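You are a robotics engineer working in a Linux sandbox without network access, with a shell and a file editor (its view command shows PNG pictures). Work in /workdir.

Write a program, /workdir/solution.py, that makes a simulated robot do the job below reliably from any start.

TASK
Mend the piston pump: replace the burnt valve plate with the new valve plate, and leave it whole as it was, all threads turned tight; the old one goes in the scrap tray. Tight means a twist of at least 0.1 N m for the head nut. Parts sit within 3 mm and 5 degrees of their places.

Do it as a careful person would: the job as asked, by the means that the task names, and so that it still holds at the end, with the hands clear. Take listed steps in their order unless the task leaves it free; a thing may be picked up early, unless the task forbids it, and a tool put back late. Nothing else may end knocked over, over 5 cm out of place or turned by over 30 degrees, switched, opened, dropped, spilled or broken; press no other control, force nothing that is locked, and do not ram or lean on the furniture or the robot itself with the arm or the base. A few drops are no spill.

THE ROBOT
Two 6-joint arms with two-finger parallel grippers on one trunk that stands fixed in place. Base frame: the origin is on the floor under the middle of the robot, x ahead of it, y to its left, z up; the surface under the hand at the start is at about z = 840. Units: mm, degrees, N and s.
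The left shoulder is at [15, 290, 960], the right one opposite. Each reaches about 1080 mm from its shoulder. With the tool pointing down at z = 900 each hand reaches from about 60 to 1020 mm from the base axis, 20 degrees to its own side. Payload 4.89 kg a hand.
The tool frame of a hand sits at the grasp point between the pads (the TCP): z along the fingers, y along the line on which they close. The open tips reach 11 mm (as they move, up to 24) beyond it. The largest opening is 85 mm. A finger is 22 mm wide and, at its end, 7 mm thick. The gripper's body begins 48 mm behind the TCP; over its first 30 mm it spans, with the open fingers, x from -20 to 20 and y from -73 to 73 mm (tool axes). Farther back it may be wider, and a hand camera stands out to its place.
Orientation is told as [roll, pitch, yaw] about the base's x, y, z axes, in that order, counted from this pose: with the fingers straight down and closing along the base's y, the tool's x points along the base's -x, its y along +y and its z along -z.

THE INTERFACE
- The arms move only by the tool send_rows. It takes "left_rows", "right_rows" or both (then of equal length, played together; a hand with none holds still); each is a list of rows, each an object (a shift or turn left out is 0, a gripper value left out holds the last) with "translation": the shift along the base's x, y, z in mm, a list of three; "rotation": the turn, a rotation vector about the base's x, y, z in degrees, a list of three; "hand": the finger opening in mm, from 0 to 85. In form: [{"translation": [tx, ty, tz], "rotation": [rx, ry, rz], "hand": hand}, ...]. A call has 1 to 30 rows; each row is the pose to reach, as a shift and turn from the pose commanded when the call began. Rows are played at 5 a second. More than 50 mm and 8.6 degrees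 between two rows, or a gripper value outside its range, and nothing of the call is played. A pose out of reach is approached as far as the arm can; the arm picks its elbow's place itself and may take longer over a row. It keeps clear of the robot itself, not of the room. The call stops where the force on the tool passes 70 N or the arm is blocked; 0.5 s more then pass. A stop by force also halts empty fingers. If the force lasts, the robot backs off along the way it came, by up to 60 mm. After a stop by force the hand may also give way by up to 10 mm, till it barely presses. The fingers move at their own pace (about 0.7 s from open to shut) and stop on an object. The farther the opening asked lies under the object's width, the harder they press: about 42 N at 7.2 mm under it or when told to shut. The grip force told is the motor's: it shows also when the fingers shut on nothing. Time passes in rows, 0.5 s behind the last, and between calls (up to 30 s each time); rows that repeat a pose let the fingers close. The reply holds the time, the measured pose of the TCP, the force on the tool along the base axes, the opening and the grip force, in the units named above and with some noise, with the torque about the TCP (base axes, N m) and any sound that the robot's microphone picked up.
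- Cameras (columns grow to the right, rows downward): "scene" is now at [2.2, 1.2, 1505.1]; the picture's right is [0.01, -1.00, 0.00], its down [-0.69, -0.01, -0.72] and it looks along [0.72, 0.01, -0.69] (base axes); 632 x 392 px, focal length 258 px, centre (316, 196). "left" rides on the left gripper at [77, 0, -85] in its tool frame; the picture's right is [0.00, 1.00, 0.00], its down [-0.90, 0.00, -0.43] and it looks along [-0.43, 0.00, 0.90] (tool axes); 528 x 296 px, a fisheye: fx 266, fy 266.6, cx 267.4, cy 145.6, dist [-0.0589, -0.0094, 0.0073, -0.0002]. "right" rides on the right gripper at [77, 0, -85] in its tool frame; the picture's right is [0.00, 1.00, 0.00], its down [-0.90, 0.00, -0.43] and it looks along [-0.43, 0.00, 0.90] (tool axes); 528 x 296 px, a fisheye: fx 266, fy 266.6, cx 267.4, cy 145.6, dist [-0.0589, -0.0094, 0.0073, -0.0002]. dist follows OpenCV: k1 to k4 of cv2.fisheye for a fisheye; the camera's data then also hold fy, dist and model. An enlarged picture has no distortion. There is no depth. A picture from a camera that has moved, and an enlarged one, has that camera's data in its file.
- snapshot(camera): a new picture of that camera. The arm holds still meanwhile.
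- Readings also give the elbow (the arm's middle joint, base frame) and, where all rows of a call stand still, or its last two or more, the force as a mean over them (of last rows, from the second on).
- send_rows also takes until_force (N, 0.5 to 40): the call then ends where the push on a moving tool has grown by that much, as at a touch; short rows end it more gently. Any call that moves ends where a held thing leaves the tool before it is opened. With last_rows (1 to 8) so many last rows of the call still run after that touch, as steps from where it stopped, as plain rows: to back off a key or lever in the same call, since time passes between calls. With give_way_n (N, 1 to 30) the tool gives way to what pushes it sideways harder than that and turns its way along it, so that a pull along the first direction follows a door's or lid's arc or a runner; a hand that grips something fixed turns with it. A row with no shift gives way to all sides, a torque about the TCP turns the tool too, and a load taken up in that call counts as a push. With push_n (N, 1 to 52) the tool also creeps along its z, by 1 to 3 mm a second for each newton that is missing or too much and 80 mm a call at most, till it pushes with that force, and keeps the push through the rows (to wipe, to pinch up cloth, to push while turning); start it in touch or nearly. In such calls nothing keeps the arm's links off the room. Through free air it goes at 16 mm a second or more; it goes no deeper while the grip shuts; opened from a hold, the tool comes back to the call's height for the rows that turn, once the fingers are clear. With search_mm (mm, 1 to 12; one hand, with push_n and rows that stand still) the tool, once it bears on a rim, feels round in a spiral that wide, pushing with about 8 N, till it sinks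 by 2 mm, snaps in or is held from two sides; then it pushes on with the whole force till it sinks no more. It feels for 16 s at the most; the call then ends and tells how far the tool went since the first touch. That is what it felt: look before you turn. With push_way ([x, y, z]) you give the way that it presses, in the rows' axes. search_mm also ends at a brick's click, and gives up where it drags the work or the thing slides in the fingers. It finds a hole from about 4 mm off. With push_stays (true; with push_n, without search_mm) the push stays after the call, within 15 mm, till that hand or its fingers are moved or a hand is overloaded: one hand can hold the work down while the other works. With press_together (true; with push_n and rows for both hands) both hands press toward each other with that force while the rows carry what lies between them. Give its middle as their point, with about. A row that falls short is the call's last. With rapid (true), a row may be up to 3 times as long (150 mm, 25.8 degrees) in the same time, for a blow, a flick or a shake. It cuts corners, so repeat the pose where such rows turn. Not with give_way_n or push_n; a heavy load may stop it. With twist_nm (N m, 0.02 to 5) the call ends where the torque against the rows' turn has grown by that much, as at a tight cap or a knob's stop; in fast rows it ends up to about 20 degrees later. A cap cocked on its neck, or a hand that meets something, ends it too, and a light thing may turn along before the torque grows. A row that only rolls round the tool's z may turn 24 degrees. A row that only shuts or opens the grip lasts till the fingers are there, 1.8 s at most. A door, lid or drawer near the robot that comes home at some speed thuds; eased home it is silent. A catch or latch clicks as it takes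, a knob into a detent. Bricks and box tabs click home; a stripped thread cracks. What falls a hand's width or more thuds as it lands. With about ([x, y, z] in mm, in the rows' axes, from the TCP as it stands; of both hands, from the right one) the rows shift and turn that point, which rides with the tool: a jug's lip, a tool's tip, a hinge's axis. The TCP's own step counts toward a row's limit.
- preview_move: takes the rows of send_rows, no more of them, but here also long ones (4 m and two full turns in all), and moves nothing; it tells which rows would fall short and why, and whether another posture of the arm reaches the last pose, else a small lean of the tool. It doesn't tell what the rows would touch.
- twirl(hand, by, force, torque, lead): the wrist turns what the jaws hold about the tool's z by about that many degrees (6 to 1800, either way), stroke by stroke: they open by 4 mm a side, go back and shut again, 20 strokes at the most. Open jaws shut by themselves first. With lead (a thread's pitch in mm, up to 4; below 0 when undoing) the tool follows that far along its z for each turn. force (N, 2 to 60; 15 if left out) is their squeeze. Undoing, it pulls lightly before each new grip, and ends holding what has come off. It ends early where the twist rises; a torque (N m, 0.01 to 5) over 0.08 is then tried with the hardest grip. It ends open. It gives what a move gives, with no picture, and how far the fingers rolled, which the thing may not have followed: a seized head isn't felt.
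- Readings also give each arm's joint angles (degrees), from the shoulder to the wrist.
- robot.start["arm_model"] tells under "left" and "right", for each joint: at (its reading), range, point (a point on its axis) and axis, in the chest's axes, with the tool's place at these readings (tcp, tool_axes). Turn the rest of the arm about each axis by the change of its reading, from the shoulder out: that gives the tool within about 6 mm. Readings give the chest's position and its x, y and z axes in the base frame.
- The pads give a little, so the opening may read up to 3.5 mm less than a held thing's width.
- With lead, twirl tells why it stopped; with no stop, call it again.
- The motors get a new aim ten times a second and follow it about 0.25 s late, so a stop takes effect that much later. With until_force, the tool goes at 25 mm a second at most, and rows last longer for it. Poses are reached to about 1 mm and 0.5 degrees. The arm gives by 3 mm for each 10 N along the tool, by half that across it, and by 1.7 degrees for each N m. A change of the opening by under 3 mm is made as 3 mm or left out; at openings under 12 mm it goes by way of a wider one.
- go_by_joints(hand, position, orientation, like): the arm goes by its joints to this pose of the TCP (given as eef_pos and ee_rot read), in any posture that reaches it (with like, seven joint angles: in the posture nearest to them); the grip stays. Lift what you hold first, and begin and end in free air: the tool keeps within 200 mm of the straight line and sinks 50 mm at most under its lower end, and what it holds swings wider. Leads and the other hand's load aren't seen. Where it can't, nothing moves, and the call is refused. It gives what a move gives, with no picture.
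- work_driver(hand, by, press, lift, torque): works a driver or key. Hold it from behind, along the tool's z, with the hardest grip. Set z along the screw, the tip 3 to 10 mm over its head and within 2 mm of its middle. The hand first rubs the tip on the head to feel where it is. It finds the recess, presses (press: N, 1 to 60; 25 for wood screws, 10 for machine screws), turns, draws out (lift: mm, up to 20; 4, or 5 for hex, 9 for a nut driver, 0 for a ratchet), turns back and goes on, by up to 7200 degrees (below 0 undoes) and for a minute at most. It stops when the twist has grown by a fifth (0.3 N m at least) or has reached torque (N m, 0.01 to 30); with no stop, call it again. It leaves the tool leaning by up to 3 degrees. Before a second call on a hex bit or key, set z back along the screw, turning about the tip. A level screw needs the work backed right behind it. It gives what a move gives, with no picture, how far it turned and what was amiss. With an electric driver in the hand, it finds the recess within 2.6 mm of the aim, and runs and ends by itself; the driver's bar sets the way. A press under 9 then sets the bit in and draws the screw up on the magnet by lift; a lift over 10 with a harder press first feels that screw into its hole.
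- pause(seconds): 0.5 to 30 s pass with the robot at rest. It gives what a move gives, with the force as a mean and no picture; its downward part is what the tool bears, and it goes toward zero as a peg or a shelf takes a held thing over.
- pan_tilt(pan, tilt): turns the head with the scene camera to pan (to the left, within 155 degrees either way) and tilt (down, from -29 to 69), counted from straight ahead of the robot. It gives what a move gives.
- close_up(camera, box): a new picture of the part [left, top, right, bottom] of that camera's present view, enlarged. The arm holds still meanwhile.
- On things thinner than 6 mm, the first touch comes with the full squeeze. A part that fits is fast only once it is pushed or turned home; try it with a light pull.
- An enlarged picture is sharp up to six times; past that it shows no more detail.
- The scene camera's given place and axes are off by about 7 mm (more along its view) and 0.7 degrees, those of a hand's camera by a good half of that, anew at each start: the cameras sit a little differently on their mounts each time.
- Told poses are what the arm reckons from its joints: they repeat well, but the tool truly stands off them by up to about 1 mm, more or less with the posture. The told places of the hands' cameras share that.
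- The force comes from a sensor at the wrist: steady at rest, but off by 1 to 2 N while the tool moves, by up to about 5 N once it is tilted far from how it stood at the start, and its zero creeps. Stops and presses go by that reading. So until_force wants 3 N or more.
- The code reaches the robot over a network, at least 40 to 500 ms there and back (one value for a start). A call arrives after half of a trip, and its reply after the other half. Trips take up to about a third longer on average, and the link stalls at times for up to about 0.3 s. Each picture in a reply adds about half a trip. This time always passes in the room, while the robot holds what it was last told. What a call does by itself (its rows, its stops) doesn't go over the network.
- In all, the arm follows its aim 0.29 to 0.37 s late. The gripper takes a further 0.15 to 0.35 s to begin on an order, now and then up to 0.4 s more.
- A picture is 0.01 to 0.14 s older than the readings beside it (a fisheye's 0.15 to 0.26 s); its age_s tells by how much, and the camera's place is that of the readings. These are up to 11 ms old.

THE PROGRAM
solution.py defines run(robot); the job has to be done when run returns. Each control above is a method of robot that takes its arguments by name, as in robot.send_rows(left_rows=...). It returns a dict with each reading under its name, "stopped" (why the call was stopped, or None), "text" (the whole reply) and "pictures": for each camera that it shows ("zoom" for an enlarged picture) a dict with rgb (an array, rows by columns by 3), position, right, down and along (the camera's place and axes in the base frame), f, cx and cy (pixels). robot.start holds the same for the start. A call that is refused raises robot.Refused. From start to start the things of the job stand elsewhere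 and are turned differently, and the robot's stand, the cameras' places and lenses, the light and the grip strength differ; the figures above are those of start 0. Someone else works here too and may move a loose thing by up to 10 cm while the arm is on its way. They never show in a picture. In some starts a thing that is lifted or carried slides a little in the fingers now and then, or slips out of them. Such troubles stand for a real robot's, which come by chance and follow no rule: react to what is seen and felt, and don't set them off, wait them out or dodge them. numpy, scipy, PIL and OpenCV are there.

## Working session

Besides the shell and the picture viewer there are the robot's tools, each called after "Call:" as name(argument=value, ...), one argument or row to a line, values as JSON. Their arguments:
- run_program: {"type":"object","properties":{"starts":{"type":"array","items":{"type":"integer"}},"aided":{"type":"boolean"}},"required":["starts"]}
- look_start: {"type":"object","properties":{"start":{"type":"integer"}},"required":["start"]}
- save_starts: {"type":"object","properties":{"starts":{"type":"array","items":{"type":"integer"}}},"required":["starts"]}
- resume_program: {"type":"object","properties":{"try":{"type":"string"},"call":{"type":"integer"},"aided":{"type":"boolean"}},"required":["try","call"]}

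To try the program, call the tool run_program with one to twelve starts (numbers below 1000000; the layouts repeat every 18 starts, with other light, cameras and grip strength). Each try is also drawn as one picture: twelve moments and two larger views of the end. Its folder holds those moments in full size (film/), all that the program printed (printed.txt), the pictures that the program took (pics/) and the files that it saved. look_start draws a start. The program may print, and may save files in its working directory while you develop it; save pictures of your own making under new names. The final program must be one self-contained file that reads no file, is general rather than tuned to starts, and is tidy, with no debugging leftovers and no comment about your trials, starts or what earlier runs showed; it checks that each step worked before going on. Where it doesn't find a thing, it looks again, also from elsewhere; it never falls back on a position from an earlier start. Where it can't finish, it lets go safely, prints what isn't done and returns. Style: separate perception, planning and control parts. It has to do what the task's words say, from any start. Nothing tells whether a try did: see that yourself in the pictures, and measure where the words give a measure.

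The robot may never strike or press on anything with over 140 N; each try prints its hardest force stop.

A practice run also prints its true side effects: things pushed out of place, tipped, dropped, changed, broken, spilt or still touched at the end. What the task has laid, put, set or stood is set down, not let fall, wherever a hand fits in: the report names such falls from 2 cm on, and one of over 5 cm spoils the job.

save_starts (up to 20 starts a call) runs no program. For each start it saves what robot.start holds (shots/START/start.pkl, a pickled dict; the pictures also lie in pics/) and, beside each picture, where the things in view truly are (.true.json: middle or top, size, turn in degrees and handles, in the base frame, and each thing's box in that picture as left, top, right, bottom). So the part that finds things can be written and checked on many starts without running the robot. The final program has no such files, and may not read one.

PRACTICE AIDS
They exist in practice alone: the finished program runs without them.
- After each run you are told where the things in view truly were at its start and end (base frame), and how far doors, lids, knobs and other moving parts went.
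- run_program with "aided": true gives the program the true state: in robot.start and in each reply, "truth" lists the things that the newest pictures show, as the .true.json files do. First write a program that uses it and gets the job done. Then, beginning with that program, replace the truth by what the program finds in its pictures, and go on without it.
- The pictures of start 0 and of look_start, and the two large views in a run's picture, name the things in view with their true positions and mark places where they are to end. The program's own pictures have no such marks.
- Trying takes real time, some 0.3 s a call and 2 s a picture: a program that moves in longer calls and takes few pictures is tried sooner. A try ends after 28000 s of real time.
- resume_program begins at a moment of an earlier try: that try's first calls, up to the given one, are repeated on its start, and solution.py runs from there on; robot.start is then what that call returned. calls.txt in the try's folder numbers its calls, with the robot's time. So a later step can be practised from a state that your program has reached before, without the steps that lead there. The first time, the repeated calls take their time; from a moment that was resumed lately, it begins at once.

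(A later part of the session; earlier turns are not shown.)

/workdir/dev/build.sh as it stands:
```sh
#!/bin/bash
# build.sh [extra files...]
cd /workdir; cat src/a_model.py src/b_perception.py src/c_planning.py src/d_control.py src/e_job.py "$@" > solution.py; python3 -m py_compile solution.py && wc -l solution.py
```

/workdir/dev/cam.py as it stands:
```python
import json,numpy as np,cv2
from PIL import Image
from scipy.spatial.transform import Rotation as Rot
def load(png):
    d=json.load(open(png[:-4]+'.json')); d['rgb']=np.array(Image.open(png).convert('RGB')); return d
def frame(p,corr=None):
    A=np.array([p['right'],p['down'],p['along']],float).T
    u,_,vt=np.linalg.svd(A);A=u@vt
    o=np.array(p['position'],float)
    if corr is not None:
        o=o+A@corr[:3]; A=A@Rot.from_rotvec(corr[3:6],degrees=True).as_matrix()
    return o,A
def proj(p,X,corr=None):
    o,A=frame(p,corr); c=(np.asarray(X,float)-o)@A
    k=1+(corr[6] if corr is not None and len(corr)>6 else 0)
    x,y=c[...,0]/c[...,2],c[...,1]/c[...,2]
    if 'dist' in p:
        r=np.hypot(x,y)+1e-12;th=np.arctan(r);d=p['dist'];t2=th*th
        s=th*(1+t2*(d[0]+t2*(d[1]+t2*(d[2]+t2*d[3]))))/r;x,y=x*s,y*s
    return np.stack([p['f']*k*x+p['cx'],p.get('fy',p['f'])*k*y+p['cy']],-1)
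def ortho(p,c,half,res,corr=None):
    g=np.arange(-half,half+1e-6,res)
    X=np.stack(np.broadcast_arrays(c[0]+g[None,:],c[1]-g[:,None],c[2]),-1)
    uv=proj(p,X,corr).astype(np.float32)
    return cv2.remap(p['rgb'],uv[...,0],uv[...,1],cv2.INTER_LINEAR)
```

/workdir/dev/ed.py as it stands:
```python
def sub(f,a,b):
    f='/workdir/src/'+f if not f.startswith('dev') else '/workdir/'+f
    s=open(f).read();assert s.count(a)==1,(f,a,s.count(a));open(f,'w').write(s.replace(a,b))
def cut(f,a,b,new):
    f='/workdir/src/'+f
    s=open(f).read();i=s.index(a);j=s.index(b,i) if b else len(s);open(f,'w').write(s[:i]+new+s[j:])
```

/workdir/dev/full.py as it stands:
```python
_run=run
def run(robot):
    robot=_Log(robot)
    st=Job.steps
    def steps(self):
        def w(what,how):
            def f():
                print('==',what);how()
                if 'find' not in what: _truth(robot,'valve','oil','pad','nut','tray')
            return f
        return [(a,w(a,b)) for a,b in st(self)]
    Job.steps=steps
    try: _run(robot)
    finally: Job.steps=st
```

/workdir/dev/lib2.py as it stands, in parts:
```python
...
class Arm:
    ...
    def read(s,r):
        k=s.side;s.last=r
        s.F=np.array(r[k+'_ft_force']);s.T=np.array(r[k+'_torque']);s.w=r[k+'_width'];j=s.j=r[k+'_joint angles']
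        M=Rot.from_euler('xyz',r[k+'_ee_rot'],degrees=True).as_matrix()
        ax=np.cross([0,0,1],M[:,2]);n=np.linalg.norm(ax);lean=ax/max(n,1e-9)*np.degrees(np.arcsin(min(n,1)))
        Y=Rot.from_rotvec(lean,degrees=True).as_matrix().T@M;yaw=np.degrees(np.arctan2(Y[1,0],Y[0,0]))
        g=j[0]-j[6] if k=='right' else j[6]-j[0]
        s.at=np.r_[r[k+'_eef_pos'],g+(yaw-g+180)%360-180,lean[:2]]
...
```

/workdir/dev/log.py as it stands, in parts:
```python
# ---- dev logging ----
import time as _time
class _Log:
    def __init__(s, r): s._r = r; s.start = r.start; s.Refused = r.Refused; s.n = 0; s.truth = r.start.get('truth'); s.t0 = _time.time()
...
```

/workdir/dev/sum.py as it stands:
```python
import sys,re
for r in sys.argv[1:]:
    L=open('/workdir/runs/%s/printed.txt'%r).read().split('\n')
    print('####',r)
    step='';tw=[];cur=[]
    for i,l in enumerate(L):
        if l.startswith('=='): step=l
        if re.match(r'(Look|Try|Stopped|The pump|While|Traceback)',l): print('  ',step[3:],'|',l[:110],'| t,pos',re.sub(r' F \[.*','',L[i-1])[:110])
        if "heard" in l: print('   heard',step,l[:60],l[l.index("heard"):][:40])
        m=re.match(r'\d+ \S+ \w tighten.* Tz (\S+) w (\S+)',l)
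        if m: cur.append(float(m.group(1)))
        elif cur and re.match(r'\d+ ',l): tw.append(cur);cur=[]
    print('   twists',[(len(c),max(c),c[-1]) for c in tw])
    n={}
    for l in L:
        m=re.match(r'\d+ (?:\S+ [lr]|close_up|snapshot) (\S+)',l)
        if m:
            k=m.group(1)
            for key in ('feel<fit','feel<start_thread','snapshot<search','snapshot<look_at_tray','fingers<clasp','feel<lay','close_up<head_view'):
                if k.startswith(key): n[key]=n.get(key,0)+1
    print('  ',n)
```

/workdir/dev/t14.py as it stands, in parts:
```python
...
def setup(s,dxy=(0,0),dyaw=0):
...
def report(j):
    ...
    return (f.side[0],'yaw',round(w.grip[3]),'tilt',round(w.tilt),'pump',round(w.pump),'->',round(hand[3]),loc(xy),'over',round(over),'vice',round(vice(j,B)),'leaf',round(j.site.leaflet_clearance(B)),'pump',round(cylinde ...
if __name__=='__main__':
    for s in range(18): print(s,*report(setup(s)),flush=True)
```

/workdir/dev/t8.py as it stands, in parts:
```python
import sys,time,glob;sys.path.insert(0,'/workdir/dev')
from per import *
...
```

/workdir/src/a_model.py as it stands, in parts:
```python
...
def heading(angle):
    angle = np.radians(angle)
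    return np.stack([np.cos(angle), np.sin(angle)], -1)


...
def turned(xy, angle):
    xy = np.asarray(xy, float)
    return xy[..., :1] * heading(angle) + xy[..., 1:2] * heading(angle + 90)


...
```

```bash
cd /workdir; grep -rhoE "leaflet[^;]{0,80}" runs/*/printed.txt runs/*/pics/*.true.json 2>/dev/null | sort | uniq -c | head; cat > dev/t15.py <<'E'
exec(open('dev/t14.py').read().split("if __name__")[0])
rng=np.random.default_rng(int(sys.argv[1]))
for s in range(18):
  for k in range(3):
    while True:
        d=rng.uniform(40,100)*heading(rng.uniform(0,360));j=setup(s,d,rng.uniform(0,360))
        u,v=turned(j.new.xy-j.site.xy,-j.site.angle)
        if np.hypot(max(abs(u)-75,0),max(abs(v)-75,0))>62 and v<125: break
    r=report(j)
    print(s,j.new.xy.round(),(round(u),round(v)),*([r] if isinstance(r,str) else r[:-2]),flush=True)
E
timeout 560 python3 dev/t15.py 1
```

```text
0 [1002.  -87.] (277, 13) r yaw 68 tilt 38 pump 58 -> 68 [-190, -195] over -54 vice 170 leaf -45 pump 60
0 [898.  25.] (173, 125) l yaw -12 tilt 10 pump 71 -> 33 [-190, -195] over -15 vice 123 leaf -33 pump 63
0 [ 936. -107.] (211, -7) r yaw 30 tilt 10 pump 14 -> 30 [-190, -195] over -46 vice 148 leaf -33 pump 63
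1 [906.   9.] (181, 9) l yaw -53 tilt 30 pump 30 -> 37 [-185, -195] over -65 vice 112 leaf -35 pump 60
1 [937. 117.] (212, 117) l yaw -17 tilt 10 pump 68 -> 28 [-185, -195] over -30 vice 119 leaf -28 pump 63
1 [888. 119.] (163, 119) l yaw -12 tilt 0 pump 60 -> -22 [-185, -195] over -20 vice 122 leaf -29 pump 62
2 [ 881. -114.] (156, -114) r yaw -107 tilt 2 pump 44 -> -107 [-200, -200] over -50 vice 146 leaf -43 pump 25
2 [926.  30.] (201, 30) l yaw -73 tilt 20 pump 48 -> -163 [-210, -200] over -16 vice 166 leaf -37 pump 28
2 [949.  29.] (224, 29) l yaw -78 tilt 30 pump 70 -> -123 [-230, -200] over -27 vice 114 leaf -29 pump 19
3 [ 875. -105.] (150, -5) r yaw 62 tilt 8 pump 12 -> 62 [-130, -195] over -48 vice 181 leaf -77 pump 63
3 [899. -57.] (174, 43) l yaw -43 tilt 20 pump 30 -> 2 [-130, -215] over -21 vice 93 leaf -48 pump 62
3 [913. -83.] (188, 17) r yaw 39 tilt 8 pump 22 -> 39 [-130, -195] over -41 vice 168 leaf -84 pump 63
4 [929. -82.] (204, 18) l yaw -38 tilt 38 pump 31 -> 7 [-215, -245] over -35 vice 56 leaf 20 pump 54
4 [953. -13.] (228, 87) l yaw -36 tilt 22 pump 78 -> 54 [-235, -195] over -8 vice 122 leaf -14 pump 62
4 [ 973. -102.] (248, -2) r yaw 66 tilt 25 pump 33 -> 66 [-145, -200] over -45 vice 194 leaf -80 pump 62
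5 [959. -60.] (234, 40) l yaw -30 tilt 30 pump 32 -> 60 [-285, -190] over -9 vice 101 leaf -6 pump 60
5 [ 946. -134.] (221, -34) r yaw 79 tilt 20 pump 58 -> 34 [-185, -195] over -51 vice 145 leaf -30 pump 64
5 [ 869. -104.] (144, -4) r yaw 148 tilt -5 pump 15 -> 103 [-195, -195] over -40 vice 147 leaf -37 pump 63
6 [892. -71.] (167, 29) r yaw 80 tilt 12 pump 23 -> 35 [-225, -200] over -46 vice 122 leaf -13 pump 63
6 [978. -93.] (253, 7) r yaw 47 tilt 32 pump 7 -> 92 [-230, -195] over -51 vice 162 leaf -15 pump 61
6 [917. -88.] (192, 12) r yaw 65 tilt 10 pump 23 -> 65 [-225, -200] over -41 vice 133 leaf -21 pump 63
7 [983.  -2.] (258, 98) l yaw -33 tilt 28 pump 92 -> 57 [-255, -195] over -7 vice 118 leaf -13 pump 61
7 [865.  -2.] (140, 98) l yaw -36 tilt 5 pump 29 -> 9 [-160, -195] over -6 vice 136 leaf -41 pump 63
7 [897.   3.] (172, 103) l yaw 2 tilt 12 pump 30 -> 47 [-160, -195] over -8 vice 137 leaf -58 pump 63
```

```bash
cd /workdir; sed -i 's/for s in range(18)/for s in range(8,18)/; s/v<125/v<160/' dev/t15.py; timeout 560 python3 dev/t15.py 1
```

```text
8 [730.  39.] (-45, 139) r yaw -70 tilt 0 pump 40 -> 14 [-250, -195] over -53 vice 112 leaf 11 pump 70
8 [832.  59.] (57, 159) l yaw 5 tilt 0 pump 38 -> -27 [-250, -195] over -6 vice 75 leaf 4 pump 47
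8 [728.  54.] (-47, 154) r yaw -51 tilt 0 pump 41 -> 14 [-250, -195] over -52 vice 112 leaf 11 pump 78
9 [959.  13.] (234, 113) l yaw -39 tilt 22 pump 104 -> 51 [-200, -195] over -7 vice 124 leaf -32 pump 62
9 [923.  22.] (198, 122) l yaw 7 tilt 15 pump 49 -> 52 [-175, -195] over -6 vice 132 leaf -45 pump 63
9 [ 961. -129.] (236, -29) r yaw 84 tilt 32 pump 80 -> 39 [-165, -195] over -55 vice 149 leaf -43 pump 62
10 [901.  78.] (176, 78) l yaw -10 tilt 5 pump 37 -> -10 [-150, -190] over -21 vice 132 leaf -35 pump 39
10 [900. -58.] (175, -58) r yaw 48 tilt 8 pump 34 -> 48 [-150, -190] over -46 vice 180 leaf -69 pump 63
10 [949.  75.] (224, 75) l yaw -34 tilt 15 pump 48 -> -34 [-150, -190] over -31 vice 86 leaf -24 pump 31
11 [888.  38.] (163, 38) l yaw -81 tilt 20 pump 35 -> -171 [-285, -180] over -19 vice 97 leaf -18 pump 62
11 [901. -67.] (176, -67) r yaw 24 tilt 5 pump 28 -> 24 [-230, -200] over -52 vice 123 leaf -20 pump 63
11 [882.  42.] (157, 42) l yaw -65 tilt 18 pump 24 -> 25 [-230, -200] over -34 vice 103 leaf -12 pump 63
12 [1037.  -32.] (312, 68) the new valve plate is out of reach
12 [946. -76.] (221, 24) l yaw -45 tilt 30 pump 45 -> 45 [-225, -195] over -18 vice 120 leaf -14 pump 60
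12 [922. -30.] (197, 70) l yaw -56 tilt 20 pump 61 -> 34 [-220, -205] over -23 vice 116 leaf -23 pump 62
13 [1058.  515.] (387, 16) l yaw -3 tilt 25 pump 150 -> -93 [198, 71] over -17 vice 507 leaf 146 pump 114
13 [910. 557.] (312, 150) l yaw 29 tilt 0 pump 192 -> -4 [-205, -205] over -18 vice 111 leaf -22 pump 34
13 [1083.  537.] (421, 14) no room for the new valve plate
14 [880. 160.] (155, 160) l yaw -35 tilt 0 pump 83 -> -22 [-205, -200] over -25 vice 110 leaf -9 pump 62
14 [914. -12.] (189, -12) l yaw -54 tilt 38 pump 30 -> 36 [-205, -240] over -55 vice 115 leaf -15 pump 54
14 [892.  -2.] (167, -2) l yaw -91 tilt 38 pump 38 -> -136 [-280, -200] over -24 vice 90 leaf -5 pump 54
15 [869. -22.] (144, 78) l yaw -52 tilt 18 pump 25 -> 38 [-185, -195] over -18 vice 121 leaf -29 pump 63
15 [923. -23.] (198, 77) l yaw -22 tilt 18 pump 46 -> 23 [-185, -215] over -12 vice 110 leaf -37 pump 63
15 [ 931. -131.] (206, -31) r yaw 54 tilt 8 pump 31 -> 54 [-185, -195] over -50 vice 153 leaf -43 pump 63
16 [ 913. -110.] (188, -10) r yaw 40 tilt 5 pump 29 -> 40 [-125, -200] over -41 vice 176 leaf -89 pump 63
16 [935. -75.] (210, 25) r yaw 33 tilt 12 pump 6 -> 33 [-125, -200] over -48 vice 162 leaf -82 pump 63
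16 [966. -29.] (241, 71) l yaw -43 tilt 28 pump 83 -> -88 [-170, -215] over -29 vice 84 leaf -55 pump 36
17 [875.  52.] (150, 52) l yaw -58 tilt 15 pump 20 -> 32 [-240, -210] over -38 vice 117 leaf 6 pump 63
17 [976. 107.] (251, 107) l yaw -35 tilt 18 pump 79 -> 55 [-240, -200] over -33 vice 122 leaf -11 pump 63
17 [1000.  130.] (275, 130) l yaw 5 tilt 22 pump 47 -> 50 [-235, -195] over -31 vice 119 leaf -8 pump 62
```

```bash
cd /workdir; python3 - <<'E'
import sys; sys.path.insert(0,'/workdir/dev')
from ed import *
sub('dev/log.py','import time as _time\n','''import time as _time, builtins as _b
def print(*a):
    with open('log.txt', 'a') as f: _b.print(*a, file=f)
    if str(a[0]).startswith(('Look', 'Try', 'Stopped', 'The pump', 'While')): _b.print(str(a[0])[:160])
''')
sub('dev/sum.py',"L=open('/workdir/runs/%s/printed.txt'%r)","L=open((glob.glob('/workdir/runs/%s/**/log.txt'%r,recursive=True)+['/workdir/runs/%s/printed.txt'%r])[0])")
sub('dev/sum.py','import sys,re','import sys,re,glob')
sub('dev/sum.py','''        if "heard" in l''','''        if "leant" in l: print('   LEANT',l[:300])
        if "heard" in l''')
E
cat dev/brief.sh; ls runs/036_start3 | head -20; dev/build.sh dev/log.py dev/full.py
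```

```text
#!/bin/bash
# brief.sh run : the gist of a logged run
grep -E "^==|DROP|^Look|^Try|STOPPED|^Stopped|DONE|mended|^      T|fallen|measure_nut|While|left the tool|limit|heard|Error" /workdir/runs/$1/printed.txt | grep -v "> None" | cut -c1-${2:-130} | head -${3:-70}
calls.txt
film.png
printed.txt
solution.py
state_11.pkl
state_12.pkl
state_13.pkl
state_14.pkl
state_15.pkl
state_16.pkl
state_17.pkl
state_8.pkl
state_9.pkl
1563 solution.py
```

Call:
run_program(
  starts=[11,12],
  aided=true,
)

```text
start 11: the program ran to its end; ended at 1051 s after 335 calls; force stops 0; side effects: none; picture: runs/039_start11/film.png
truly, at the start (base frame, mm): valve plate middle [928.0, 6.0, 857.0], turned -104.0 degrees; pad head middle [725.0, 0.0, 1000.0], turned 180.0 degrees; head nut middle [697.0, -34.0, 1015.0], turned 180.0 degrees; head nut middle [753.0, -34.0, 1015.0], turned 180.0 degrees; head nut middle [759.0, 28.0, 1015.0], turned 180.0 degrees; head nut middle [691.0, 28.0, 1015.0], turned 180.0 degrees; burnt valve plate middle [725.0, 0.0, 983.0], turned 180.0 degrees; scrap top [542.0, 75.0, 846.0], turned 180.0 degrees; vice jaw middle [260.0, 10.0, 910.0], slid to 0.0 (shut 0.0, open 80.0); scrap tray middle [542.0, 75.0, 856.0], turned 180.0 degrees
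truly, at the end (base frame, mm): valve plate middle [725.0, 0.0, 983.0], turned 180.0 degrees; pad head middle [725.0, 0.0, 1000.0], turned 179.0 degrees; head nut middle [697.0, -34.0, 1015.0], turned 110.0 degrees; head nut middle [753.0, -34.0, 1015.0], turned 115.0 degrees; head nut middle [759.0, 28.0, 1015.0], turned -3.0 degrees; head nut middle [691.0, 28.0, 1015.0], turned 121.0 degrees; burnt valve plate middle [544.0, 80.0, 861.0], turned 158.0 degrees; scrap top [542.0, 75.0, 846.0], turned 180.0 degrees; left carton flap middle [613.0, -775.0, 1081.0], turned to 100.0 degrees (shut 0.0, open 190.0)
truly, parts that move: vice jaw slides from 0 (shut) to 80 (open) mm: 0 at the start, 0 to 0 on the way, 0 at the end; left carton flap turns from 0 (shut) to 190 (open) degrees: 100 at the start, 100 to 100 on the way, 100 at the end; spare ring pliers grip turns from 0 (shut) to 9 (open) degrees: -0 at the start, -0 to -0 on the way, -0 at the end; vice screw bar turns from 0 (shut) to 200 (open) degrees: 0 at the start, 0 to 0 on the way, 0 at the end
The pump is mended.

start 12: the program ran to its end; ended at 1158 s after 364 calls; force stops 0; side effects: none; picture: runs/039_start12/film.png
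truly, at the start (base frame, mm): valve plate middle [985.0, -28.0, 857.0], turned -62.0 degrees; pad head middle [725.0, -100.0, 1000.0], turned 180.0 degrees; head nut middle [697.0, -134.0, 1015.0], turned 180.0 degrees; head nut middle [753.0, -134.0, 1015.0], turned 180.0 degrees; head nut middle [759.0, -72.0, 1015.0], turned 180.0 degrees; head nut middle [691.0, -72.0, 1015.0], turned 180.0 degrees; burnt valve plate middle [725.0, -100.0, 983.0], turned 180.0 degrees; scrap top [542.0, -25.0, 846.0], turned 180.0 degrees; piston pump leaflet middle [731.0, -360.0, 947.0], turned -156.0 degrees; vice jaw middle [260.0, -90.0, 910.0], slid to 0.0 (shut 0.0, open 80.0); scrap tray middle [542.0, -25.0, 856.0], turned 180.0 degrees
truly, at the end (base frame, mm): valve plate middle [725.0, -100.0, 983.0], turned -180.0 degrees; pad head middle [725.0, -100.0, 1000.0], turned 180.0 degrees; head nut middle [697.0, -134.0, 1015.0], turned 32.0 degrees; head nut middle [753.0, -134.0, 1015.0], turned 35.0 degrees; head nut middle [759.0, -72.0, 1015.0], turned 96.0 degrees; head nut middle [691.0, -72.0, 1015.0], turned 40.0 degrees; burnt valve plate middle [543.0, -25.0, 861.0], turned -165.0 degrees; scrap top [542.0, -25.0, 846.0], turned 180.0 degrees
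truly, parts that move: vice jaw slides from 0 (shut) to 80 (open) mm: 0 at the start, 0 to 0 on the way, 0 at the end; spare ring pliers grip turns from 0 (shut) to 9 (open) degrees: -0 at the start, -0 to -0 on the way, -0 at the end; vice screw bar turns from 0 (shut) to 200 (open) degrees: 0 at the start, 0 to 0 on the way, 0 at the end; left carton flap turns from 0 (shut) to 190 (open) degrees: 100 at the start, 100 to 100 on the way, 100 at the end
Looking for the head: stopped in row 14 (right hand): the held thing left the tool; the commanded pose is now the measured one.
The pump is mended.
```

```bash
cd /workdir; python3 dev/sum.py 039_start11 039_start12; grep -A14 "Looking for the head" runs/039_start12/log.txt | cut -c1-200
```

```text
#### 039_start11
   inspect the work | The pump is mended. | t,pos       T ['scrap tray', [542.0, 75.0, 856.0], 180.0, 0, [842.0, 870.0]]
   twists [(6, 0.18, 0.18), (4, 0.19, 0.19), (6, 0.2, 0.2), (5, 0.2, 0.2)]
   {'close_up<head_view': 9, 'snapshot<search': 2, 'fingers<clasp': 15, 'feel<lay': 8, 'snapshot<look_at_tray': 2, 'feel<fit': 6, 'feel<start_thread': 4}
#### 039_start12
   take off the head | Looking for the head: stopped in row 14 (right hand): the held thing left the tool; the commanded pose is now  | t,pos 102 431.2 r move<lay<park 14 [420.3, -485.1, 937.0] [-0.1, 0.0, 14.9]
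   inspect the work | The pump is mended. | t,pos       T ['scrap tray', [542.0, -25.0, 856.0], 180.0, 0, [842.0, 870.0]]
   twists [(5, 0.22, 0.22), (7, 0.19, 0.19), (5, 0.02, 0.02), (4, 0.18, 0.18), (5, 0.2, 0.2)]
   {'close_up<head_view': 9, 'snapshot<search': 3, 'fingers<clasp': 16, 'feel<lay': 8, 'snapshot<look_at_tray': 5, 'feel<fit': 9, 'feel<start_thread': 4}
Looking for the head: stopped in row 14 (right hand): the held thing left the tool; the commanded pose is now the measured one.
103 433.0 r move<back_out<find_again 5 [419.8, -484.7, 1124.7] [-0.2, -0.1, 14.9] F [0.0, 0.7, -0.4] Tz 0.0 w 0.0 18   real 471
104 435.6 r move<travel<go 5 [411.4, -480.4, 1134.7] [-0.1, -0.1, -31.7] F [0.4, 0.4, -0.1] Tz 0.0 w 85.1 0   real 473
105 snapshot snapshot<search<find_again {'camera': 'right'} real 473
106 close_up close_up<measure<search {'camera': 'right', 'box': [195, 15, 305, 125]} real 475
    measure_disc [[381.8, -489.1, 841.6, 0.0, 0.0, 0.0], 14] -> [383.02, -489.68, 838.75, -74.98, -0.26, 0.21] 0.0s
    measure_fallen [[381.8, -489.1, 841.6, 0.0, 0.0, 0.0], 14] -> [383.02, -489.68, 838.75, -74.98, -0.26, 0.21] 0.5s
107 440.0 r move<travel<go 6 [383.1, -489.9, 1104.0] [-0.1, -0.2, 15.0] F [0.5, 0.7, 0.1] Tz 0.0 w 85.1 0   real 478
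108 441.7 r move<pick<pick_upright 4 [383.1, -490.1, 968.8] [0.1, 0.1, 15.0] F [0.5, 0.3, -0.3] Tz 0.01 w 85.1 0   real 478
109 close_up close_up<measure<pick {'camera': 'right', 'box': [173, 30, 360, 217]} real 479
    measure_disc [[383.02, -489.68, 839.6, -74.98, 0.0, 0.0], 14] -> [384.16, -489.63, 839.6, -74.91, 0.0, 0.0] 0.0s
110 445.8 r feel<reach_down<pick 14 [384.5, -490.1, 900.8] [0.1, 0.1, 15.0] F [0.7, 0.8, 0.0] Tz 0.01 w 42.6 0   real 481
111 447.2 r fingers<clasp<pick 1 [384.4, -490.1, 900.9] [0.1, 0.1, 15.0] F [0.7, 0.3, 0.2] Tz 0.0 w 25.8 24   real 483
112 448.7 r move<lift<pick 3 [383.9, -489.5, 926.0] [0.1, 0.1, 15.0] F [0.5, 0.4, -5.5] Tz 0.0 w 25.8 24   real 485
113 452.8 r move<lift<pick 16 [528.1, -324.3, 1104.5] [0.2, 0.1, 15.0] F [0.1, 0.6, -6.4] Tz 0.01 w 25.8 24   real 488
```

Call:
run_program(
  starts=[9,14,15,16,17],
  aided=true,
)

```text
start 9: the program ran to its end; ended at 1223 s after 421 calls; force stops 0; side effects: none; picture: runs/040_start9/film.png
truly, at the start (base frame, mm): valve plate middle [946.0, -32.0, 857.0], turned 99.0 degrees; pad head middle [725.0, -100.0, 1000.0], turned 180.0 degrees; head nut middle [697.0, -134.0, 1015.0], turned -180.0 degrees; head nut middle [753.0, -134.0, 1015.0], turned -180.0 degrees; head nut middle [759.0, -72.0, 1015.0], turned -180.0 degrees; head nut middle [691.0, -72.0, 1015.0], turned -180.0 degrees; burnt valve plate middle [725.0, -100.0, 983.0], turned -180.0 degrees; scrap top [542.0, -25.0, 846.0], turned 180.0 degrees; vice jaw middle [260.0, -90.0, 910.0], slid to 0.0 (shut 0.0, open 80.0)
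truly, at the end (base frame, mm): valve plate middle [725.0, -100.0, 983.0], turned -180.0 degrees; pad head middle [725.0, -100.0, 1000.0], turned 180.0 degrees; head nut middle [697.0, -134.0, 1015.0], turned -150.0 degrees; head nut middle [753.0, -134.0, 1015.0], turned 32.0 degrees; head nut middle [759.0, -72.0, 1015.0], turned 96.0 degrees; head nut middle [691.0, -72.0, 1015.0], turned 85.0 degrees; burnt valve plate middle [543.0, -24.0, 861.0], turned -165.0 degrees; scrap top [542.0, -25.0, 846.0], turned -180.0 degrees
truly, parts that move: vice jaw slides from 0 (shut) to 80 (open) mm: 0 at the start, 0 to 0 on the way, 0 at the end; spare ring pliers grip turns from 0 (shut) to 9 (open) degrees: -0 at the start, -0 to -0 on the way, -0 at the end; vice screw bar turns from 0 (shut) to 200 (open) degrees: 0 at the start, 0 to 0 on the way, 0 at the end
Looking for the head nut: stopped in row 11 (right hand): the held thing left the tool; the commanded pose is now the measured one.
Looking for the oil baffle: stopped in row 7 (right hand): the held thing left the tool; the commanded pose is now the measured one.
Looking for the oil baffle: stopped in row 4 (right hand): the held thing left the tool; the commanded pose is now the measured one.
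Looking for the head nut: stopped in row 8 (right hand): the held thing left the tool; the commanded pose is now the measured one.
Looking for the head nut: stopped in row 27 (right hand): the held thing left the tool; the commanded pose is now the measured one.
The pump is mended.

start 14: the program ran to its end; ended at 1083 s after 355 calls; force stops 0; side effects: none; picture: runs/040_start14/film.png
truly, at the start (base frame, mm): valve plate middle [888.0, 60.0, 857.0], turned -161.0 degrees; pad head middle [725.0, 0.0, 1000.0], turned 180.0 degrees; head nut middle [697.0, -34.0, 1015.0], turned -180.0 degrees; head nut middle [753.0, -34.0, 1015.0], turned -180.0 degrees; head nut middle [759.0, 28.0, 1015.0], turned -180.0 degrees; head nut middle [691.0, 28.0, 1015.0], turned -180.0 degrees; burnt valve plate middle [725.0, 0.0, 983.0], turned -180.0 degrees; scrap top [542.0, 75.0, 846.0], turned 180.0 degrees; vice jaw middle [260.0, 10.0, 910.0], slid to 0.0 (shut 0.0, open 80.0); scrap tray middle [542.0, 75.0, 856.0], turned 180.0 degrees
truly, at the end (base frame, mm): valve plate middle [725.0, 0.0, 983.0], turned 180.0 degrees; pad head middle [725.0, 0.0, 1000.0], turned 180.0 degrees; head nut middle [697.0, -34.0, 1015.0], turned 51.0 degrees; head nut middle [753.0, -34.0, 1015.0], turned 57.0 degrees; head nut middle [759.0, 28.0, 1015.0], turned 36.0 degrees; head nut middle [691.0, 28.0, 1015.0], turned 119.0 degrees; burnt valve plate middle [544.0, 77.0, 861.0], turned 157.0 degrees; scrap top [542.0, 75.0, 846.0], turned 180.0 degrees; left carton flap middle [613.0, -775.0, 1081.0], turned to 100.0 degrees (shut 0.0, open 190.0)
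truly, parts that move: vice jaw slides from 0 (shut) to 80 (open) mm: 0 at the start, 0 to 0 on the way, 0 at the end; left carton flap turns from 0 (shut) to 190 (open) degrees: 100 at the start, 100 to 100 on the way, 100 at the end; spare ring pliers grip turns from 0 (shut) to 9 (open) degrees: -0 at the start, -0 to -0 on the way, -0 at the end; vice screw bar turns from 0 (shut) to 200 (open) degrees: 0 at the start, 0 to 0 on the way, 0 at the end
Looking for the head: stopped in row 10 (left hand): the held thing left the tool; the commanded pose is now the measured one.
The pump is mended.

start 15: the program ran to its end; ended at 1170 s after 373 calls; force stops 0; side effects: none; picture: runs/040_start15/film.png
truly, at the start (base frame, mm): valve plate middle [915.0, -70.0, 857.0], turned 136.0 degrees; pad head middle [725.0, -100.0, 1000.0], turned 180.0 degrees; head nut middle [697.0, -134.0, 1015.0], turned 180.0 degrees; head nut middle [753.0, -134.0, 1015.0], turned 180.0 degrees; head nut middle [759.0, -72.0, 1015.0], turned 180.0 degrees; head nut middle [691.0, -72.0, 1015.0], turned 180.0 degrees; burnt valve plate middle [725.0, -100.0, 983.0], turned 180.0 degrees; scrap top [542.0, -25.0, 846.0], turned 180.0 degrees; vice jaw middle [260.0, -90.0, 910.0], slid to 0.0 (shut 0.0, open 80.0)
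truly, at the end (base frame, mm): valve plate middle [725.0, -100.0, 983.0], turned 180.0 degrees; pad head middle [725.0, -100.0, 1000.0], turned 179.0 degrees; head nut middle [697.0, -134.0, 1015.0], turned 92.0 degrees; head nut middle [753.0, -134.0, 1015.0], turned 93.0 degrees; head nut middle [759.0, -72.0, 1015.0], turned 93.0 degrees; head nut middle [691.0, -72.0, 1015.0], turned 98.0 degrees; burnt valve plate middle [543.0, -24.0, 861.0], turned -164.0 degrees; scrap top [542.0, -25.0, 846.0], turned 180.0 degrees
truly, parts that move: vice jaw slides from 0 (shut) to 80 (open) mm: 0 at the start, 0 to 0 on the way, 0 at the end; spare ring pliers grip turns from 0 (shut) to 9 (open) degrees: -0 at the start, -0 to -0 on the way, -0 at the end; vice screw bar turns from 0 (shut) to 200 (open) degrees: 0 at the start, 0 to 0 on the way, 0 at the end
The pump is mended.

start 16: the program ran to its end; ended at 1116 s after 346 calls; force stops 0; side effects: none; picture: runs/040_start16/film.png
truly, at the start (base frame, mm): valve plate middle [923.0, -19.0, 857.0], turned -177.0 degrees; pad head middle [725.0, -100.0, 1000.0], turned 180.0 degrees; head nut middle [697.0, -134.0, 1015.0], turned 180.0 degrees; head nut middle [753.0, -134.0, 1015.0], turned 180.0 degrees; head nut middle [759.0, -72.0, 1015.0], turned 180.0 degrees; head nut middle [691.0, -72.0, 1015.0], turned 180.0 degrees; burnt valve plate middle [725.0, -100.0, 983.0], turned 180.0 degrees; scrap top [542.0, -25.0, 846.0], turned 180.0 degrees; scrap tray middle [542.0, -25.0, 856.0], turned 180.0 degrees; vice jaw middle [260.0, -90.0, 910.0], slid to 0.0 (shut 0.0, open 80.0)
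truly, at the end (base frame, mm): valve plate middle [726.0, -100.0, 983.0], turned 180.0 degrees; pad head middle [725.0, -100.0, 1000.0], turned 180.0 degrees; head nut middle [697.0, -134.0, 1015.0], turned 88.0 degrees; head nut middle [753.0, -134.0, 1015.0], turned 34.0 degrees; head nut middle [759.0, -72.0, 1015.0], turned 93.0 degrees; head nut middle [691.0, -72.0, 1015.0], turned 99.0 degrees; burnt valve plate middle [544.0, -26.0, 861.0], turned -165.0 degrees; scrap top [542.0, -25.0, 846.0], turned 180.0 degrees
truly, parts that move: vice jaw slides from 0 (shut) to 80 (open) mm: 0 at the start, 0 to 0 on the way, 0 at the end; spare ring pliers grip turns from 0 (shut) to 9 (open) degrees: -0 at the start, -0 to -0 on the way, -0 at the end; left carton flap turns from 0 (shut) to 190 (open) degrees: 100 at the start, 100 to 100 on the way, 100 at the end; vice screw bar turns from 0 (shut) to 200 (open) degrees: 0 at the start, 0 to 0 on the way, 0 at the end
The pump is mended.

start 17: the program ran to its end; ended at 1147 s after 381 calls; force stops 0; side effects: none; picture: runs/040_start17/film.png
truly, at the start (base frame, mm): valve plate middle [960.0, 68.0, 857.0], turned 142.0 degrees; pad head middle [725.0, 0.0, 1000.0], turned 180.0 degrees; head nut middle [697.0, -34.0, 1015.0], turned 180.0 degrees; head nut middle [753.0, -34.0, 1015.0], turned 180.0 degrees; head nut middle [759.0, 28.0, 1015.0], turned 180.0 degrees; head nut middle [691.0, 28.0, 1015.0], turned 180.0 degrees; burnt valve plate middle [725.0, 0.0, 983.0], turned 180.0 degrees; scrap top [542.0, 75.0, 846.0], turned 180.0 degrees; vice jaw middle [260.0, 10.0, 910.0], slid to 0.0 (shut 0.0, open 80.0); vice screw bar middle [185.0, 10.0, 886.0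], turned to 0.0 degrees (shut 0.0, open 200.0)
truly, at the end (base frame, mm): valve plate middle [725.0, 0.0, 983.0], turned 180.0 degrees; pad head middle [725.0, -1.0, 1000.0], turned 180.0 degrees; head nut middle [697.0, -34.0, 1015.0], turned 109.0 degrees; head nut middle [753.0, -34.0, 1015.0], turned 114.0 degrees; head nut middle [759.0, 28.0, 1015.0], turned 58.0 degrees; head nut middle [691.0, 28.0, 1015.0], turned 118.0 degrees; burnt valve plate middle [543.0, 80.0, 861.0], turned 158.0 degrees; scrap top [542.0, 75.0, 846.0], turned 180.0 degrees; left carton flap middle [613.0, -775.0, 1081.0], turned to 100.0 degrees (shut 0.0, open 190.0)
truly, parts that move: vice jaw slides from 0 (shut) to 80 (open) mm: 0 at the start, 0 to 0 on the way, 0 at the end; vice screw bar turns from 0 (shut) to 200 (open) degrees: 0 at the start, 0 to 0 on the way, 0 at the end; left carton flap turns from 0 (shut) to 190 (open) degrees: 100 at the start, 100 to 100 on the way, 100 at the end; spare ring pliers grip turns from 0 (shut) to 9 (open) degrees: -0 at the start, -0 to -0 on the way, -0 at the end
Looking for the head nut: stopped in row 24 (left hand): the held thing left the tool; the commanded pose is now the measured one.
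The pump is mended.
```

```bash
cd /workdir; python3 dev/sum.py 040_start9 040_start14 040_start15 040_start16 040_start17 | sed 's/: stopped in row.*| t,pos/ |/'; grep -n "feel<fit\|move<fit\|== fit" runs/039_start12/log.txt | cut -c1-170;  grep "find_tray" runs/039_start12/log.txt | cut -c1-170
```

```text
#### 040_start9
   take off the head nut | Looking for the head nut | 59 224.7 r move<lay<park 11 [595.8, -240.3, 908.4] [-0.1, 0.0, 15.4]
   take off the oil baffle | Looking for the oil baffle | 123 468.6 r feel<lift_off<take 7 [725.7, -100.5, 1041.0] [0.2, 0.0, -0.2]
   fit the oil baffle | Looking for the oil baffle | 178 607.5 r move<lift<pick 11 [580.1, -155.7, 933.2] [0.3, 0.1, 14.9]
   heard == screw on the head nut 323 958.8 r move<travel<go 21 [595.3, -239.9, 1076.4] [0.1,  heard': 'thud'} real 945
   screw on the head nut | Looking for the head nut | 323 958.8 r move<travel<go 21 [595.3, -239.9, 1076.4] [0.1, -0.1, 63.5]
   heard == screw on the head nut 335 984.2 r move<travel<go 30 [594.4, -240.0, 1076.5] [0.1,  heard': 'thud'} real 965
   screw on the head nut | Looking for the head nut | 335 984.2 r move<travel<go 30 [594.4, -240.0, 1076.5] [0.1, 0.1, 95.2]
   inspect the work | The pump is mended. | t,pos       T ['scrap tray', [542.0, -25.0, 856.0], -180.0, 0, [842.0, 870.0]]
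   twists [(5, 0.01, 0.0), (5, 0.0, 0.0), (5, 0.2, 0.2), (5, 0.02, 0.02), (5, 0.02, 0.01), (5, 0.01, 0.01), (5, 0.2, 0.2), (4, 0.2, 0.2), (3, 0.19, 0.19)]
   {'close_up<head_view': 9, 'snapshot<search': 6, 'fingers<clasp': 20, 'feel<lay': 8, 'snapshot<look_at_tray': 2, 'feel<fit': 6, 'feel<start_thread': 4}
#### 040_start14
   take off the head | Looking for the head | 100 413.5 l feel<lift_off<take 10 [725.4, 1.4, 1078.5] [0.1, -0.1, -90.3]
   inspect the work | The pump is mended. | t,pos       T ['scrap tray', [542.0, 75.0, 856.0], 180.0, 0, [842.0, 870.0]]
   twists [(5, 0.04, 0.02), (4, 0.24, 0.24), (5, 0.03, 0.02), (5, 0.21, 0.21), (4, 0.23, 0.23), (5, 0.04, 0.04), (5, 0.24, 0.24)]
   {'close_up<head_view': 9, 'snapshot<search': 2, 'fingers<clasp': 16, 'feel<lay': 8, 'snapshot<look_at_tray': 2, 'feel<fit': 6, 'feel<start_thread': 4}
#### 040_start15
   inspect the work | The pump is mended. | t,pos       T ['scrap tray', [542.0, -25.0, 856.0], 180.0, 0, [842.0, 870.0]]
   twists [(5, 0.02, 0.01), (6, 0.21, 0.21), (5, 0.05, 0.03), (7, 0.28, 0.28), (4, 0.22, 0.22), (5, 0.04, 0.0), (6, 0.25, 0.25)]
   {'close_up<head_view': 9, 'snapshot<search': 3, 'fingers<clasp': 17, 'feel<lay': 8, 'snapshot<look_at_tray': 2, 'feel<fit': 6, 'feel<start_thread': 4}
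#### 040_start16
   inspect the work | The pump is mended. | t,pos       T ['scrap tray', [542.0, -25.0, 856.0], 180.0, 0, [842.0, 870.0]]
   twists [(5, 0.17, 0.17), (5, 0.2, 0.2), (6, 0.21, 0.21), (5, 0.02, 0.0), (6, 0.2, 0.2)]
   {'close_up<head_view': 9, 'snapshot<search': 2, 'fingers<clasp': 15, 'feel<lay': 8, 'snapshot<look_at_tray': 2, 'feel<fit': 6, 'feel<start_thread': 4}
#### 040_start17
   heard == screw on the head nut 316 995.1 l move<travel<go 30 [548.4, -221.5, 1076.1] [0.2,  heard': 'thud'} real 1020
   screw on the head nut | Looking for the head nut | 316 995.1 l move<travel<go 30 [548.4, -221.5, 1076.1] [0.2, -0.1, 122.4]
   inspect the work | The pump is mended. | t,pos       T ['scrap tray', [542.0, 75.0, 856.0], 180.0, 0, [842.0, 870.0]]
   twists [(6, 0.23, 0.23), (5, 0.01, 0.01), (5, 0.02, 0.01), (5, 0.23, 0.23), (5, 0.01, -0.01), (5, 0.24, 0.24), (5, 0.01, -0.01), (5, 0.01, 0.01), (5, 0.2, 0.2)]
   {'close_up<head_view': 9, 'snapshot<search': 3, 'fingers<clasp': 16, 'feel<lay': 8, 'snapshot<look_at_tray': 2, 'feel<fit': 6, 'feel<start_thread': 4}
283:== fit the new valve plate
294:167 601.5 r feel<fit<carry 10 [725.7, -100.0, 1041.7] [0.1, 0.1, 0.3] F [-0.1, 0.7, -2.7] Tz 0.01 w 16.7 23   real 613
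295:168 604.3 r feel<fit<carry 10 [725.8, -100.2, 1006.7] [0.1, 0.1, 0.3] F [-0.8, 0.1, -1.3] Tz -0.01 w 16.7 24 TOUCH  real 616
296:169 607.2 r move<fit<carry 10 [725.6, -100.4, 1052.9] [0.1, 0.1, 0.3] F [0.2, 0.4, -3.4] Tz -0.01 w 16.7 24   real 619
297:170 608.8 r feel<fit<carry 5 [726.6, -100.3, 1051.2] [0.1, 0.2, 0.3] F [-2.1, 0.5, -2.8] Tz 0.03 w 16.7 24 TOUCH  real 621
298:171 609.9 r move<fit<carry 1 [726.7, -100.3, 1056.4] [0.1, -0.3, -0.2] F [0.2, 0.6, -3.6] Tz 0.0 w 16.7 24   real 622
299:172 612.0 r feel<fit<carry 6 [724.5, -100.3, 1042.1] [0.1, -0.3, 0.3] F [0.2, 0.6, -3.0] Tz 0.0 w 16.7 23   real 624
300:173 614.7 r feel<fit<carry 10 [724.2, -100.3, 1006.3] [0.1, -0.3, 0.3] F [0.7, 0.3, -1.7] Tz 0.0 w 16.7 24 TOUCH  real 627
311:== fit the oil baffle
321:183 638.5 r feel<fit<carry 10 [725.1, -100.2, 1016.3] [-0.1, 0.0, 0.0] F [0.4, -0.4, -0.4] Tz 0.01 w 42.2 24   real 649
322:184 640.1 r feel<fit<carry 3 [725.2, -100.3, 1010.5] [-0.1, 0.0, 0.0] F [0.3, 0.1, 0.5] Tz 0.0 w 42.2 24 TOUCH  real 651
333:== fit the head
343:194 667.7 r feel<fit<carry 9 [725.6, -100.3, 1069.6] [0.1, -0.2, 90.2] F [0.0, 0.8, -5.6] Tz -0.02 w 25.8 24   real 674
344:195 670.3 r feel<fit<carry 9 [725.7, -100.2, 1035.9] [-0.1, -0.1, 90.2] F [-0.7, 0.5, -4.7] Tz -0.02 w 25.8 24 TOUCH  real 678
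    find_tray [[706.33, -85.0], 350] -> [[530.33, -15.0], 90.0, True] 0.0s
    find_tray [[549.2, -30.31], 130] -> [[555.7, -28.31], 0.0, False] 0.0s
    find_tray [[555.7, -28.31], 130] -> [[551.7, -26.31], 90.0, False] 0.0s
    find_tray [[551.7, -26.31], 130] -> [[541.7, -27.31], 0.0, False] 0.0s
    find_tray [[541.7, -27.31], 130] -> [[542.2, -25.31], 90.0, True] 0.0s
    find_tray [[542.2, -25.31], 130] -> [[544.2, -26.31], 90.0, True] 0.0s
```

```bash
cd /workdir; cat > dev/fits.py <<'E'
import glob,re,sys
for d in sorted(glob.glob('runs/0[2-9]*')):
    if d<'runs/'+sys.argv[1]: continue
    f=(glob.glob(d+'/log.txt')+[d+'/printed.txt'])[0];out=[];step=''
    for l in open(f):
        if l.startswith('=='): step=l.split()[-1]
        m=re.match(r'\d+ \S+ \w feel<fit\S* \d+ \[(\S+), (\S+), (\S+)\].*F \[(\S+), (\S+), (\S+)\].* w \S+ (\d+) TOUCH',l)
        if m and step in ('plate','baffle','head'):
            out.append('%s %.1f (%s)'%(step,float(m.group(3))-{'plate':1001,'baffle':1011,'head':1033}[step],m.group(6)));g=m.group(7)
    if out: print(d[5:],g,'; '.join(out))
E
python3 dev/fits.py 020; sed -n 283,310p runs/039_start12/log.txt | cut -c1-170
```

```text
021_start0 42 plate 0.4 (-1.7); baffle 0.1 (1.3); head 0.4 (-4.7)
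021_start13 40 plate 4.7 (-1.1); baffle 2.4 (2.6)
021_start2 30 plate -0.5 (-2.5); baffle -1.3 (0.6); head -0.6 (-5.5)
021_start8 29 plate -0.6 (-2.6); baffle -1.2 (0.3); head -0.7 (-5.1)
029_start13 41 plate -0.1 (-1.2); baffle -0.8 (1.4); head 0.0 (-3.2)
029_start4 23 plate -1.3 (-0.9); baffle -1.1 (1.8); head -1.0 (-4.0)
030_start21 42 plate -0.9 (0.1); baffle -0.9 (2.9); head 4.6 (-3.3)
030_start23 30 plate -1.0 (-1.0); baffle -0.5 (1.3); head -0.7 (-3.2)
030_start24 34 plate -0.4 (-1.5); baffle -0.7 (1.2); head 2.1 (-4.7)
037_start28 27 plate -0.1 (-2.1); baffle -0.5 (1.5); head 4.8 (-4.5)
037_start7 41 plate -1.0 (-1.5); baffle -0.4 (1.3); head -0.7 (-4.9)
039_start11 41 plate -0.3 (-1.4); baffle -1.0 (1.7); head -0.7 (-4.2)
039_start12 24 plate 5.7 (-1.3); plate 50.2 (-2.8); plate 5.3 (-1.7); baffle -0.5 (0.5); head 2.9 (-4.7)
040_start14 40 plate -1.0 (-1.7); baffle -1.0 (1.7); head -0.5 (-5.2)
040_start15 26 plate -1.8 (-0.7); baffle -1.7 (1.9); head -1.4 (-3.0)
040_start16 28 plate 4.0 (-2.0); baffle -0.1 (1.5); head 0.0 (-4.6)
040_start17 38 plate 0.1 (-1.3); baffle -0.5 (1.2); head 0.1 (-3.3)
040_start9 42 plate -0.5 (-2.1); baffle -0.6 (0.7); head -0.4 (-4.6)
== fit the new valve plate
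158 577.1 l move<travel<rest 24 [360.5, 479.2, 1289.7] [-0.2, -0.1, 37.3] F [0.4, 0.2, -0.7] Tz -0.01 w 38.8 0   real 590
159 580.9 r move<travel<go 15 [494.8, -340.2, 1077.2] [0.1, 0.2, 73.0] F [0.5, 0.4, 0.2] Tz 0.01 w 84.7 0   real 593
160 582.6 r move<pick<pick_upright 4 [495.2, -340.4, 940.8] [0.0, 0.1, 72.9] F [0.5, 0.5, 0.2] Tz 0.0 w 84.7 0   real 594
161 close_up close_up<measure<pick {'camera': 'right', 'box': [166, 29, 366, 229]} real 594
    measure_disc [[495.2, -340.31, 839.6, 72.76, 0.0, 0.0], 14] -> [495.86, -339.04, 839.6, 72.82, 0.0, 0.0] 0.0s
162 586.9 r feel<reach_down<pick 15 [496.2, -339.4, 873.0] [0.0, 0.1, 72.9] F [0.4, 0.0, 0.0] Tz 0.02 w 30.0 0   real 597
163 588.6 r fingers<clasp<pick 1 [496.1, -339.4, 872.9] [0.0, 0.1, 72.9] F [-2.2, 0.4, 4.8] Tz -0.01 w 16.7 23   real 599
164 590.1 r move<lift<pick 3 [495.9, -339.4, 897.5] [0.0, 0.1, 72.9] F [0.4, 0.5, -3.1] Tz -0.01 w 16.7 24   real 600
165 593.2 r move<lift<pick 11 [508.6, -325.9, 1076.5] [0.1, 0.1, 72.9] F [0.7, 0.8, -3.5] Tz -0.01 w 16.7 24   real 604
166 598.7 r move<travel<go 23 [725.7, -100.0, 1066.0] [0.1, 0.1, 0.3] F [0.2, 0.6, -2.5] Tz 0.02 w 16.7 24   real 610
167 601.5 r feel<fit<carry 10 [725.7, -100.0, 1041.7] [0.1, 0.1, 0.3] F [-0.1, 0.7, -2.7] Tz 0.01 w 16.7 23   real 613
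168 604.3 r feel<fit<carry 10 [725.8, -100.2, 1006.7] [0.1, 0.1, 0.3] F [-0.8, 0.1, -1.3] Tz -0.01 w 16.7 24 TOUCH  real 616
169 607.2 r move<fit<carry 10 [725.6, -100.4, 1052.9] [0.1, 0.1, 0.3] F [0.2, 0.4, -3.4] Tz -0.01 w 16.7 24   real 619
170 608.8 r feel<fit<carry 5 [726.6, -100.3, 1051.2] [0.1, 0.2, 0.3] F [-2.1, 0.5, -2.8] Tz 0.03 w 16.7 24 TOUCH  real 621
171 609.9 r move<fit<carry 1 [726.7, -100.3, 1056.4] [0.1, -0.3, -0.2] F [0.2, 0.6, -3.6] Tz 0.0 w 16.7 24   real 622
172 612.0 r feel<fit<carry 6 [724.5, -100.3, 1042.1] [0.1, -0.3, 0.3] F [0.2, 0.6, -3.0] Tz 0.0 w 16.7 23   real 624
173 614.7 r feel<fit<carry 10 [724.2, -100.3, 1006.3] [0.1, -0.3, 0.3] F [0.7, 0.3, -1.7] Tz 0.0 w 16.7 24 TOUCH  real 627
174 616.8 r release<fit<carry 4 [724.1, -100.2, 1042.2] [0.1, -0.3, 0.3] F [0.7, 0.2, -0.2] Tz -0.01 w 29.6 0   real 629
      T ['valve plate', [724.0, -100.0, 983.0], -180.0, 0, [968.0, 999.0]]
      T ['oil baffle', [590.0, -151.0, 847.0], -165.0, 0, [842.0, 853.0]]
      T ['pad head', [420.0, -486.0, 868.0], 105.0, 0, [840.0, 896.0]]
      T ['head nut', [456.0, -220.0, 849.0], -105.0, 0, [840.0, 858.0]]
      T ['head nut', [401.0, -265.0, 849.0], -105.0, 0, [840.0, 858.0]]
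      T ['head nut', [380.0, -375.0, 849.0], -105.0, 0, [840.0, 858.0]]
      T ['head nut', [400.0, -326.0, 849.0], -105.0, 0, [840.0, 858.0]]
      T ['burnt valve plate', [543.0, -25.0, 861.0], -165.0, 0, [846.0, 877.0]]
      T ['scrap tray', [542.0, -25.0, 856.0], 180.0, 0, [842.0, 870.0]]
```

```bash
cd /workdir; cat > dev/lays.py <<'E'
import glob,re,sys
for d in sorted(glob.glob('runs/0[2-9]*')):
    if d<'runs/'+sys.argv[1]: continue
    f=(glob.glob(d+'/log.txt')+[d+'/printed.txt'])[0];out=[];step='';z0=None
    for l in open(f):
        if l.startswith('=='): step=l.split()[-1]
        m=re.match(r'\d+ \S+ \w (\S+) \d+ \[(\S+), (\S+), (\S+)\]',l)
        if not m: continue
        z=float(m.group(4))
        if m.group(1).startswith('feel<lay'): out.append('%s %.1f'%(step[0],z-z0+36))
        if m.group(1).startswith('feel<start_thread'): out.append('S %.1f'%(z-z0+14))
        z0=z
    if len(out)>8: print(d[5:],' '.join(out))
E
python3 dev/lays.py 029
```

```text
029_start13 n -3.2 n -3.6 n -3.6 n -3.1 h 0.0 b 3.4 p 0.0 p -0.1 S -2.4 S -2.5 S -4.4 S -1.4
029_start4 n -3.3 n -3.9 n -3.4 n -3.8 h -0.1 b -0.3 p -0.1 p 0.0 S -0.9 S -2.2 S -0.6 S -1.4
030_start21 n -3.2 n -3.8 n -3.0 n -3.1 h 6.4 b 0.1 p 8.3 p 1.0 S -1.2 S -1.0 S -1.3 S -1.2
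030_start23 n -3.2 n -3.9 n -3.4 n -3.8 h -0.3 b -0.1 p -0.7 p -0.1 S -1.4 S -0.9 S -2.5 S -1.2
030_start24 n -3.8 n -3.9 n -3.0 n -3.5 h 3.7 b 0.1 p -0.6 p 5.8 S -1.4 S -0.7 S -1.2 S -1.4
037_start11 n -3.2 n -3.8 n -3.5 n -3.3 h -0.5 b -0.1 p -0.5 p 11.7 p 11.4 p 17.2 p 31.0 p 30.4 p 30.8 p 30.9
037_start28 n -0.2 n -3.8 n -3.2 n -2.9 h -0.6 b -0.5 p 0.0 p 4.2 S -3.9 S -2.2 S -1.5 S -2.3
037_start7 n -3.6 n -4.0 n -4.1 n -3.7 h -0.2 b 0.2 p -0.5 p -0.5 S -1.5 S -1.2 S -1.3 S -1.7
039_start11 n -2.7 n -3.4 n -3.0 n -3.4 h -0.2 b 0.3 p -0.2 p 0.1 S -1.6 S -0.5 S -0.6 S -0.1
039_start12 n -3.7 n -3.4 n -3.1 n -3.3 h 0.2 b 0.2 p -0.3 p -0.3 S -0.6 S -0.7 S -1.1 S -0.9
040_start14 n -3.2 n -4.3 n -3.1 n -3.3 h -0.3 b -0.4 p 5.3 p -0.9 S -1.7 S -1.5 S -1.6 S -1.5
040_start15 n -3.3 n -2.8 n -3.2 n -3.1 h -0.1 b 0.0 p -0.7 p -0.2 S -1.8 S -1.3 S -0.4 S -1.2
040_start16 n -2.8 n -3.7 n -3.2 n -4.2 h -0.9 b -0.3 p 2.8 p -0.9 S -1.4 S -1.0 S -1.4 S -2.0
040_start17 n -5.7 n -3.9 n -4.6 n -3.1 h -0.5 b -0.1 p -0.7 p 5.4 S -1.7 S -0.8 S -2.1 S -0.9
040_start9 n -3.7 n 0.1 n -3.7 n -5.4 h -0.2 b -0.2 p -0.3 p -0.3 S -1.6 S -1.2 S -1.5 S -1.7
```

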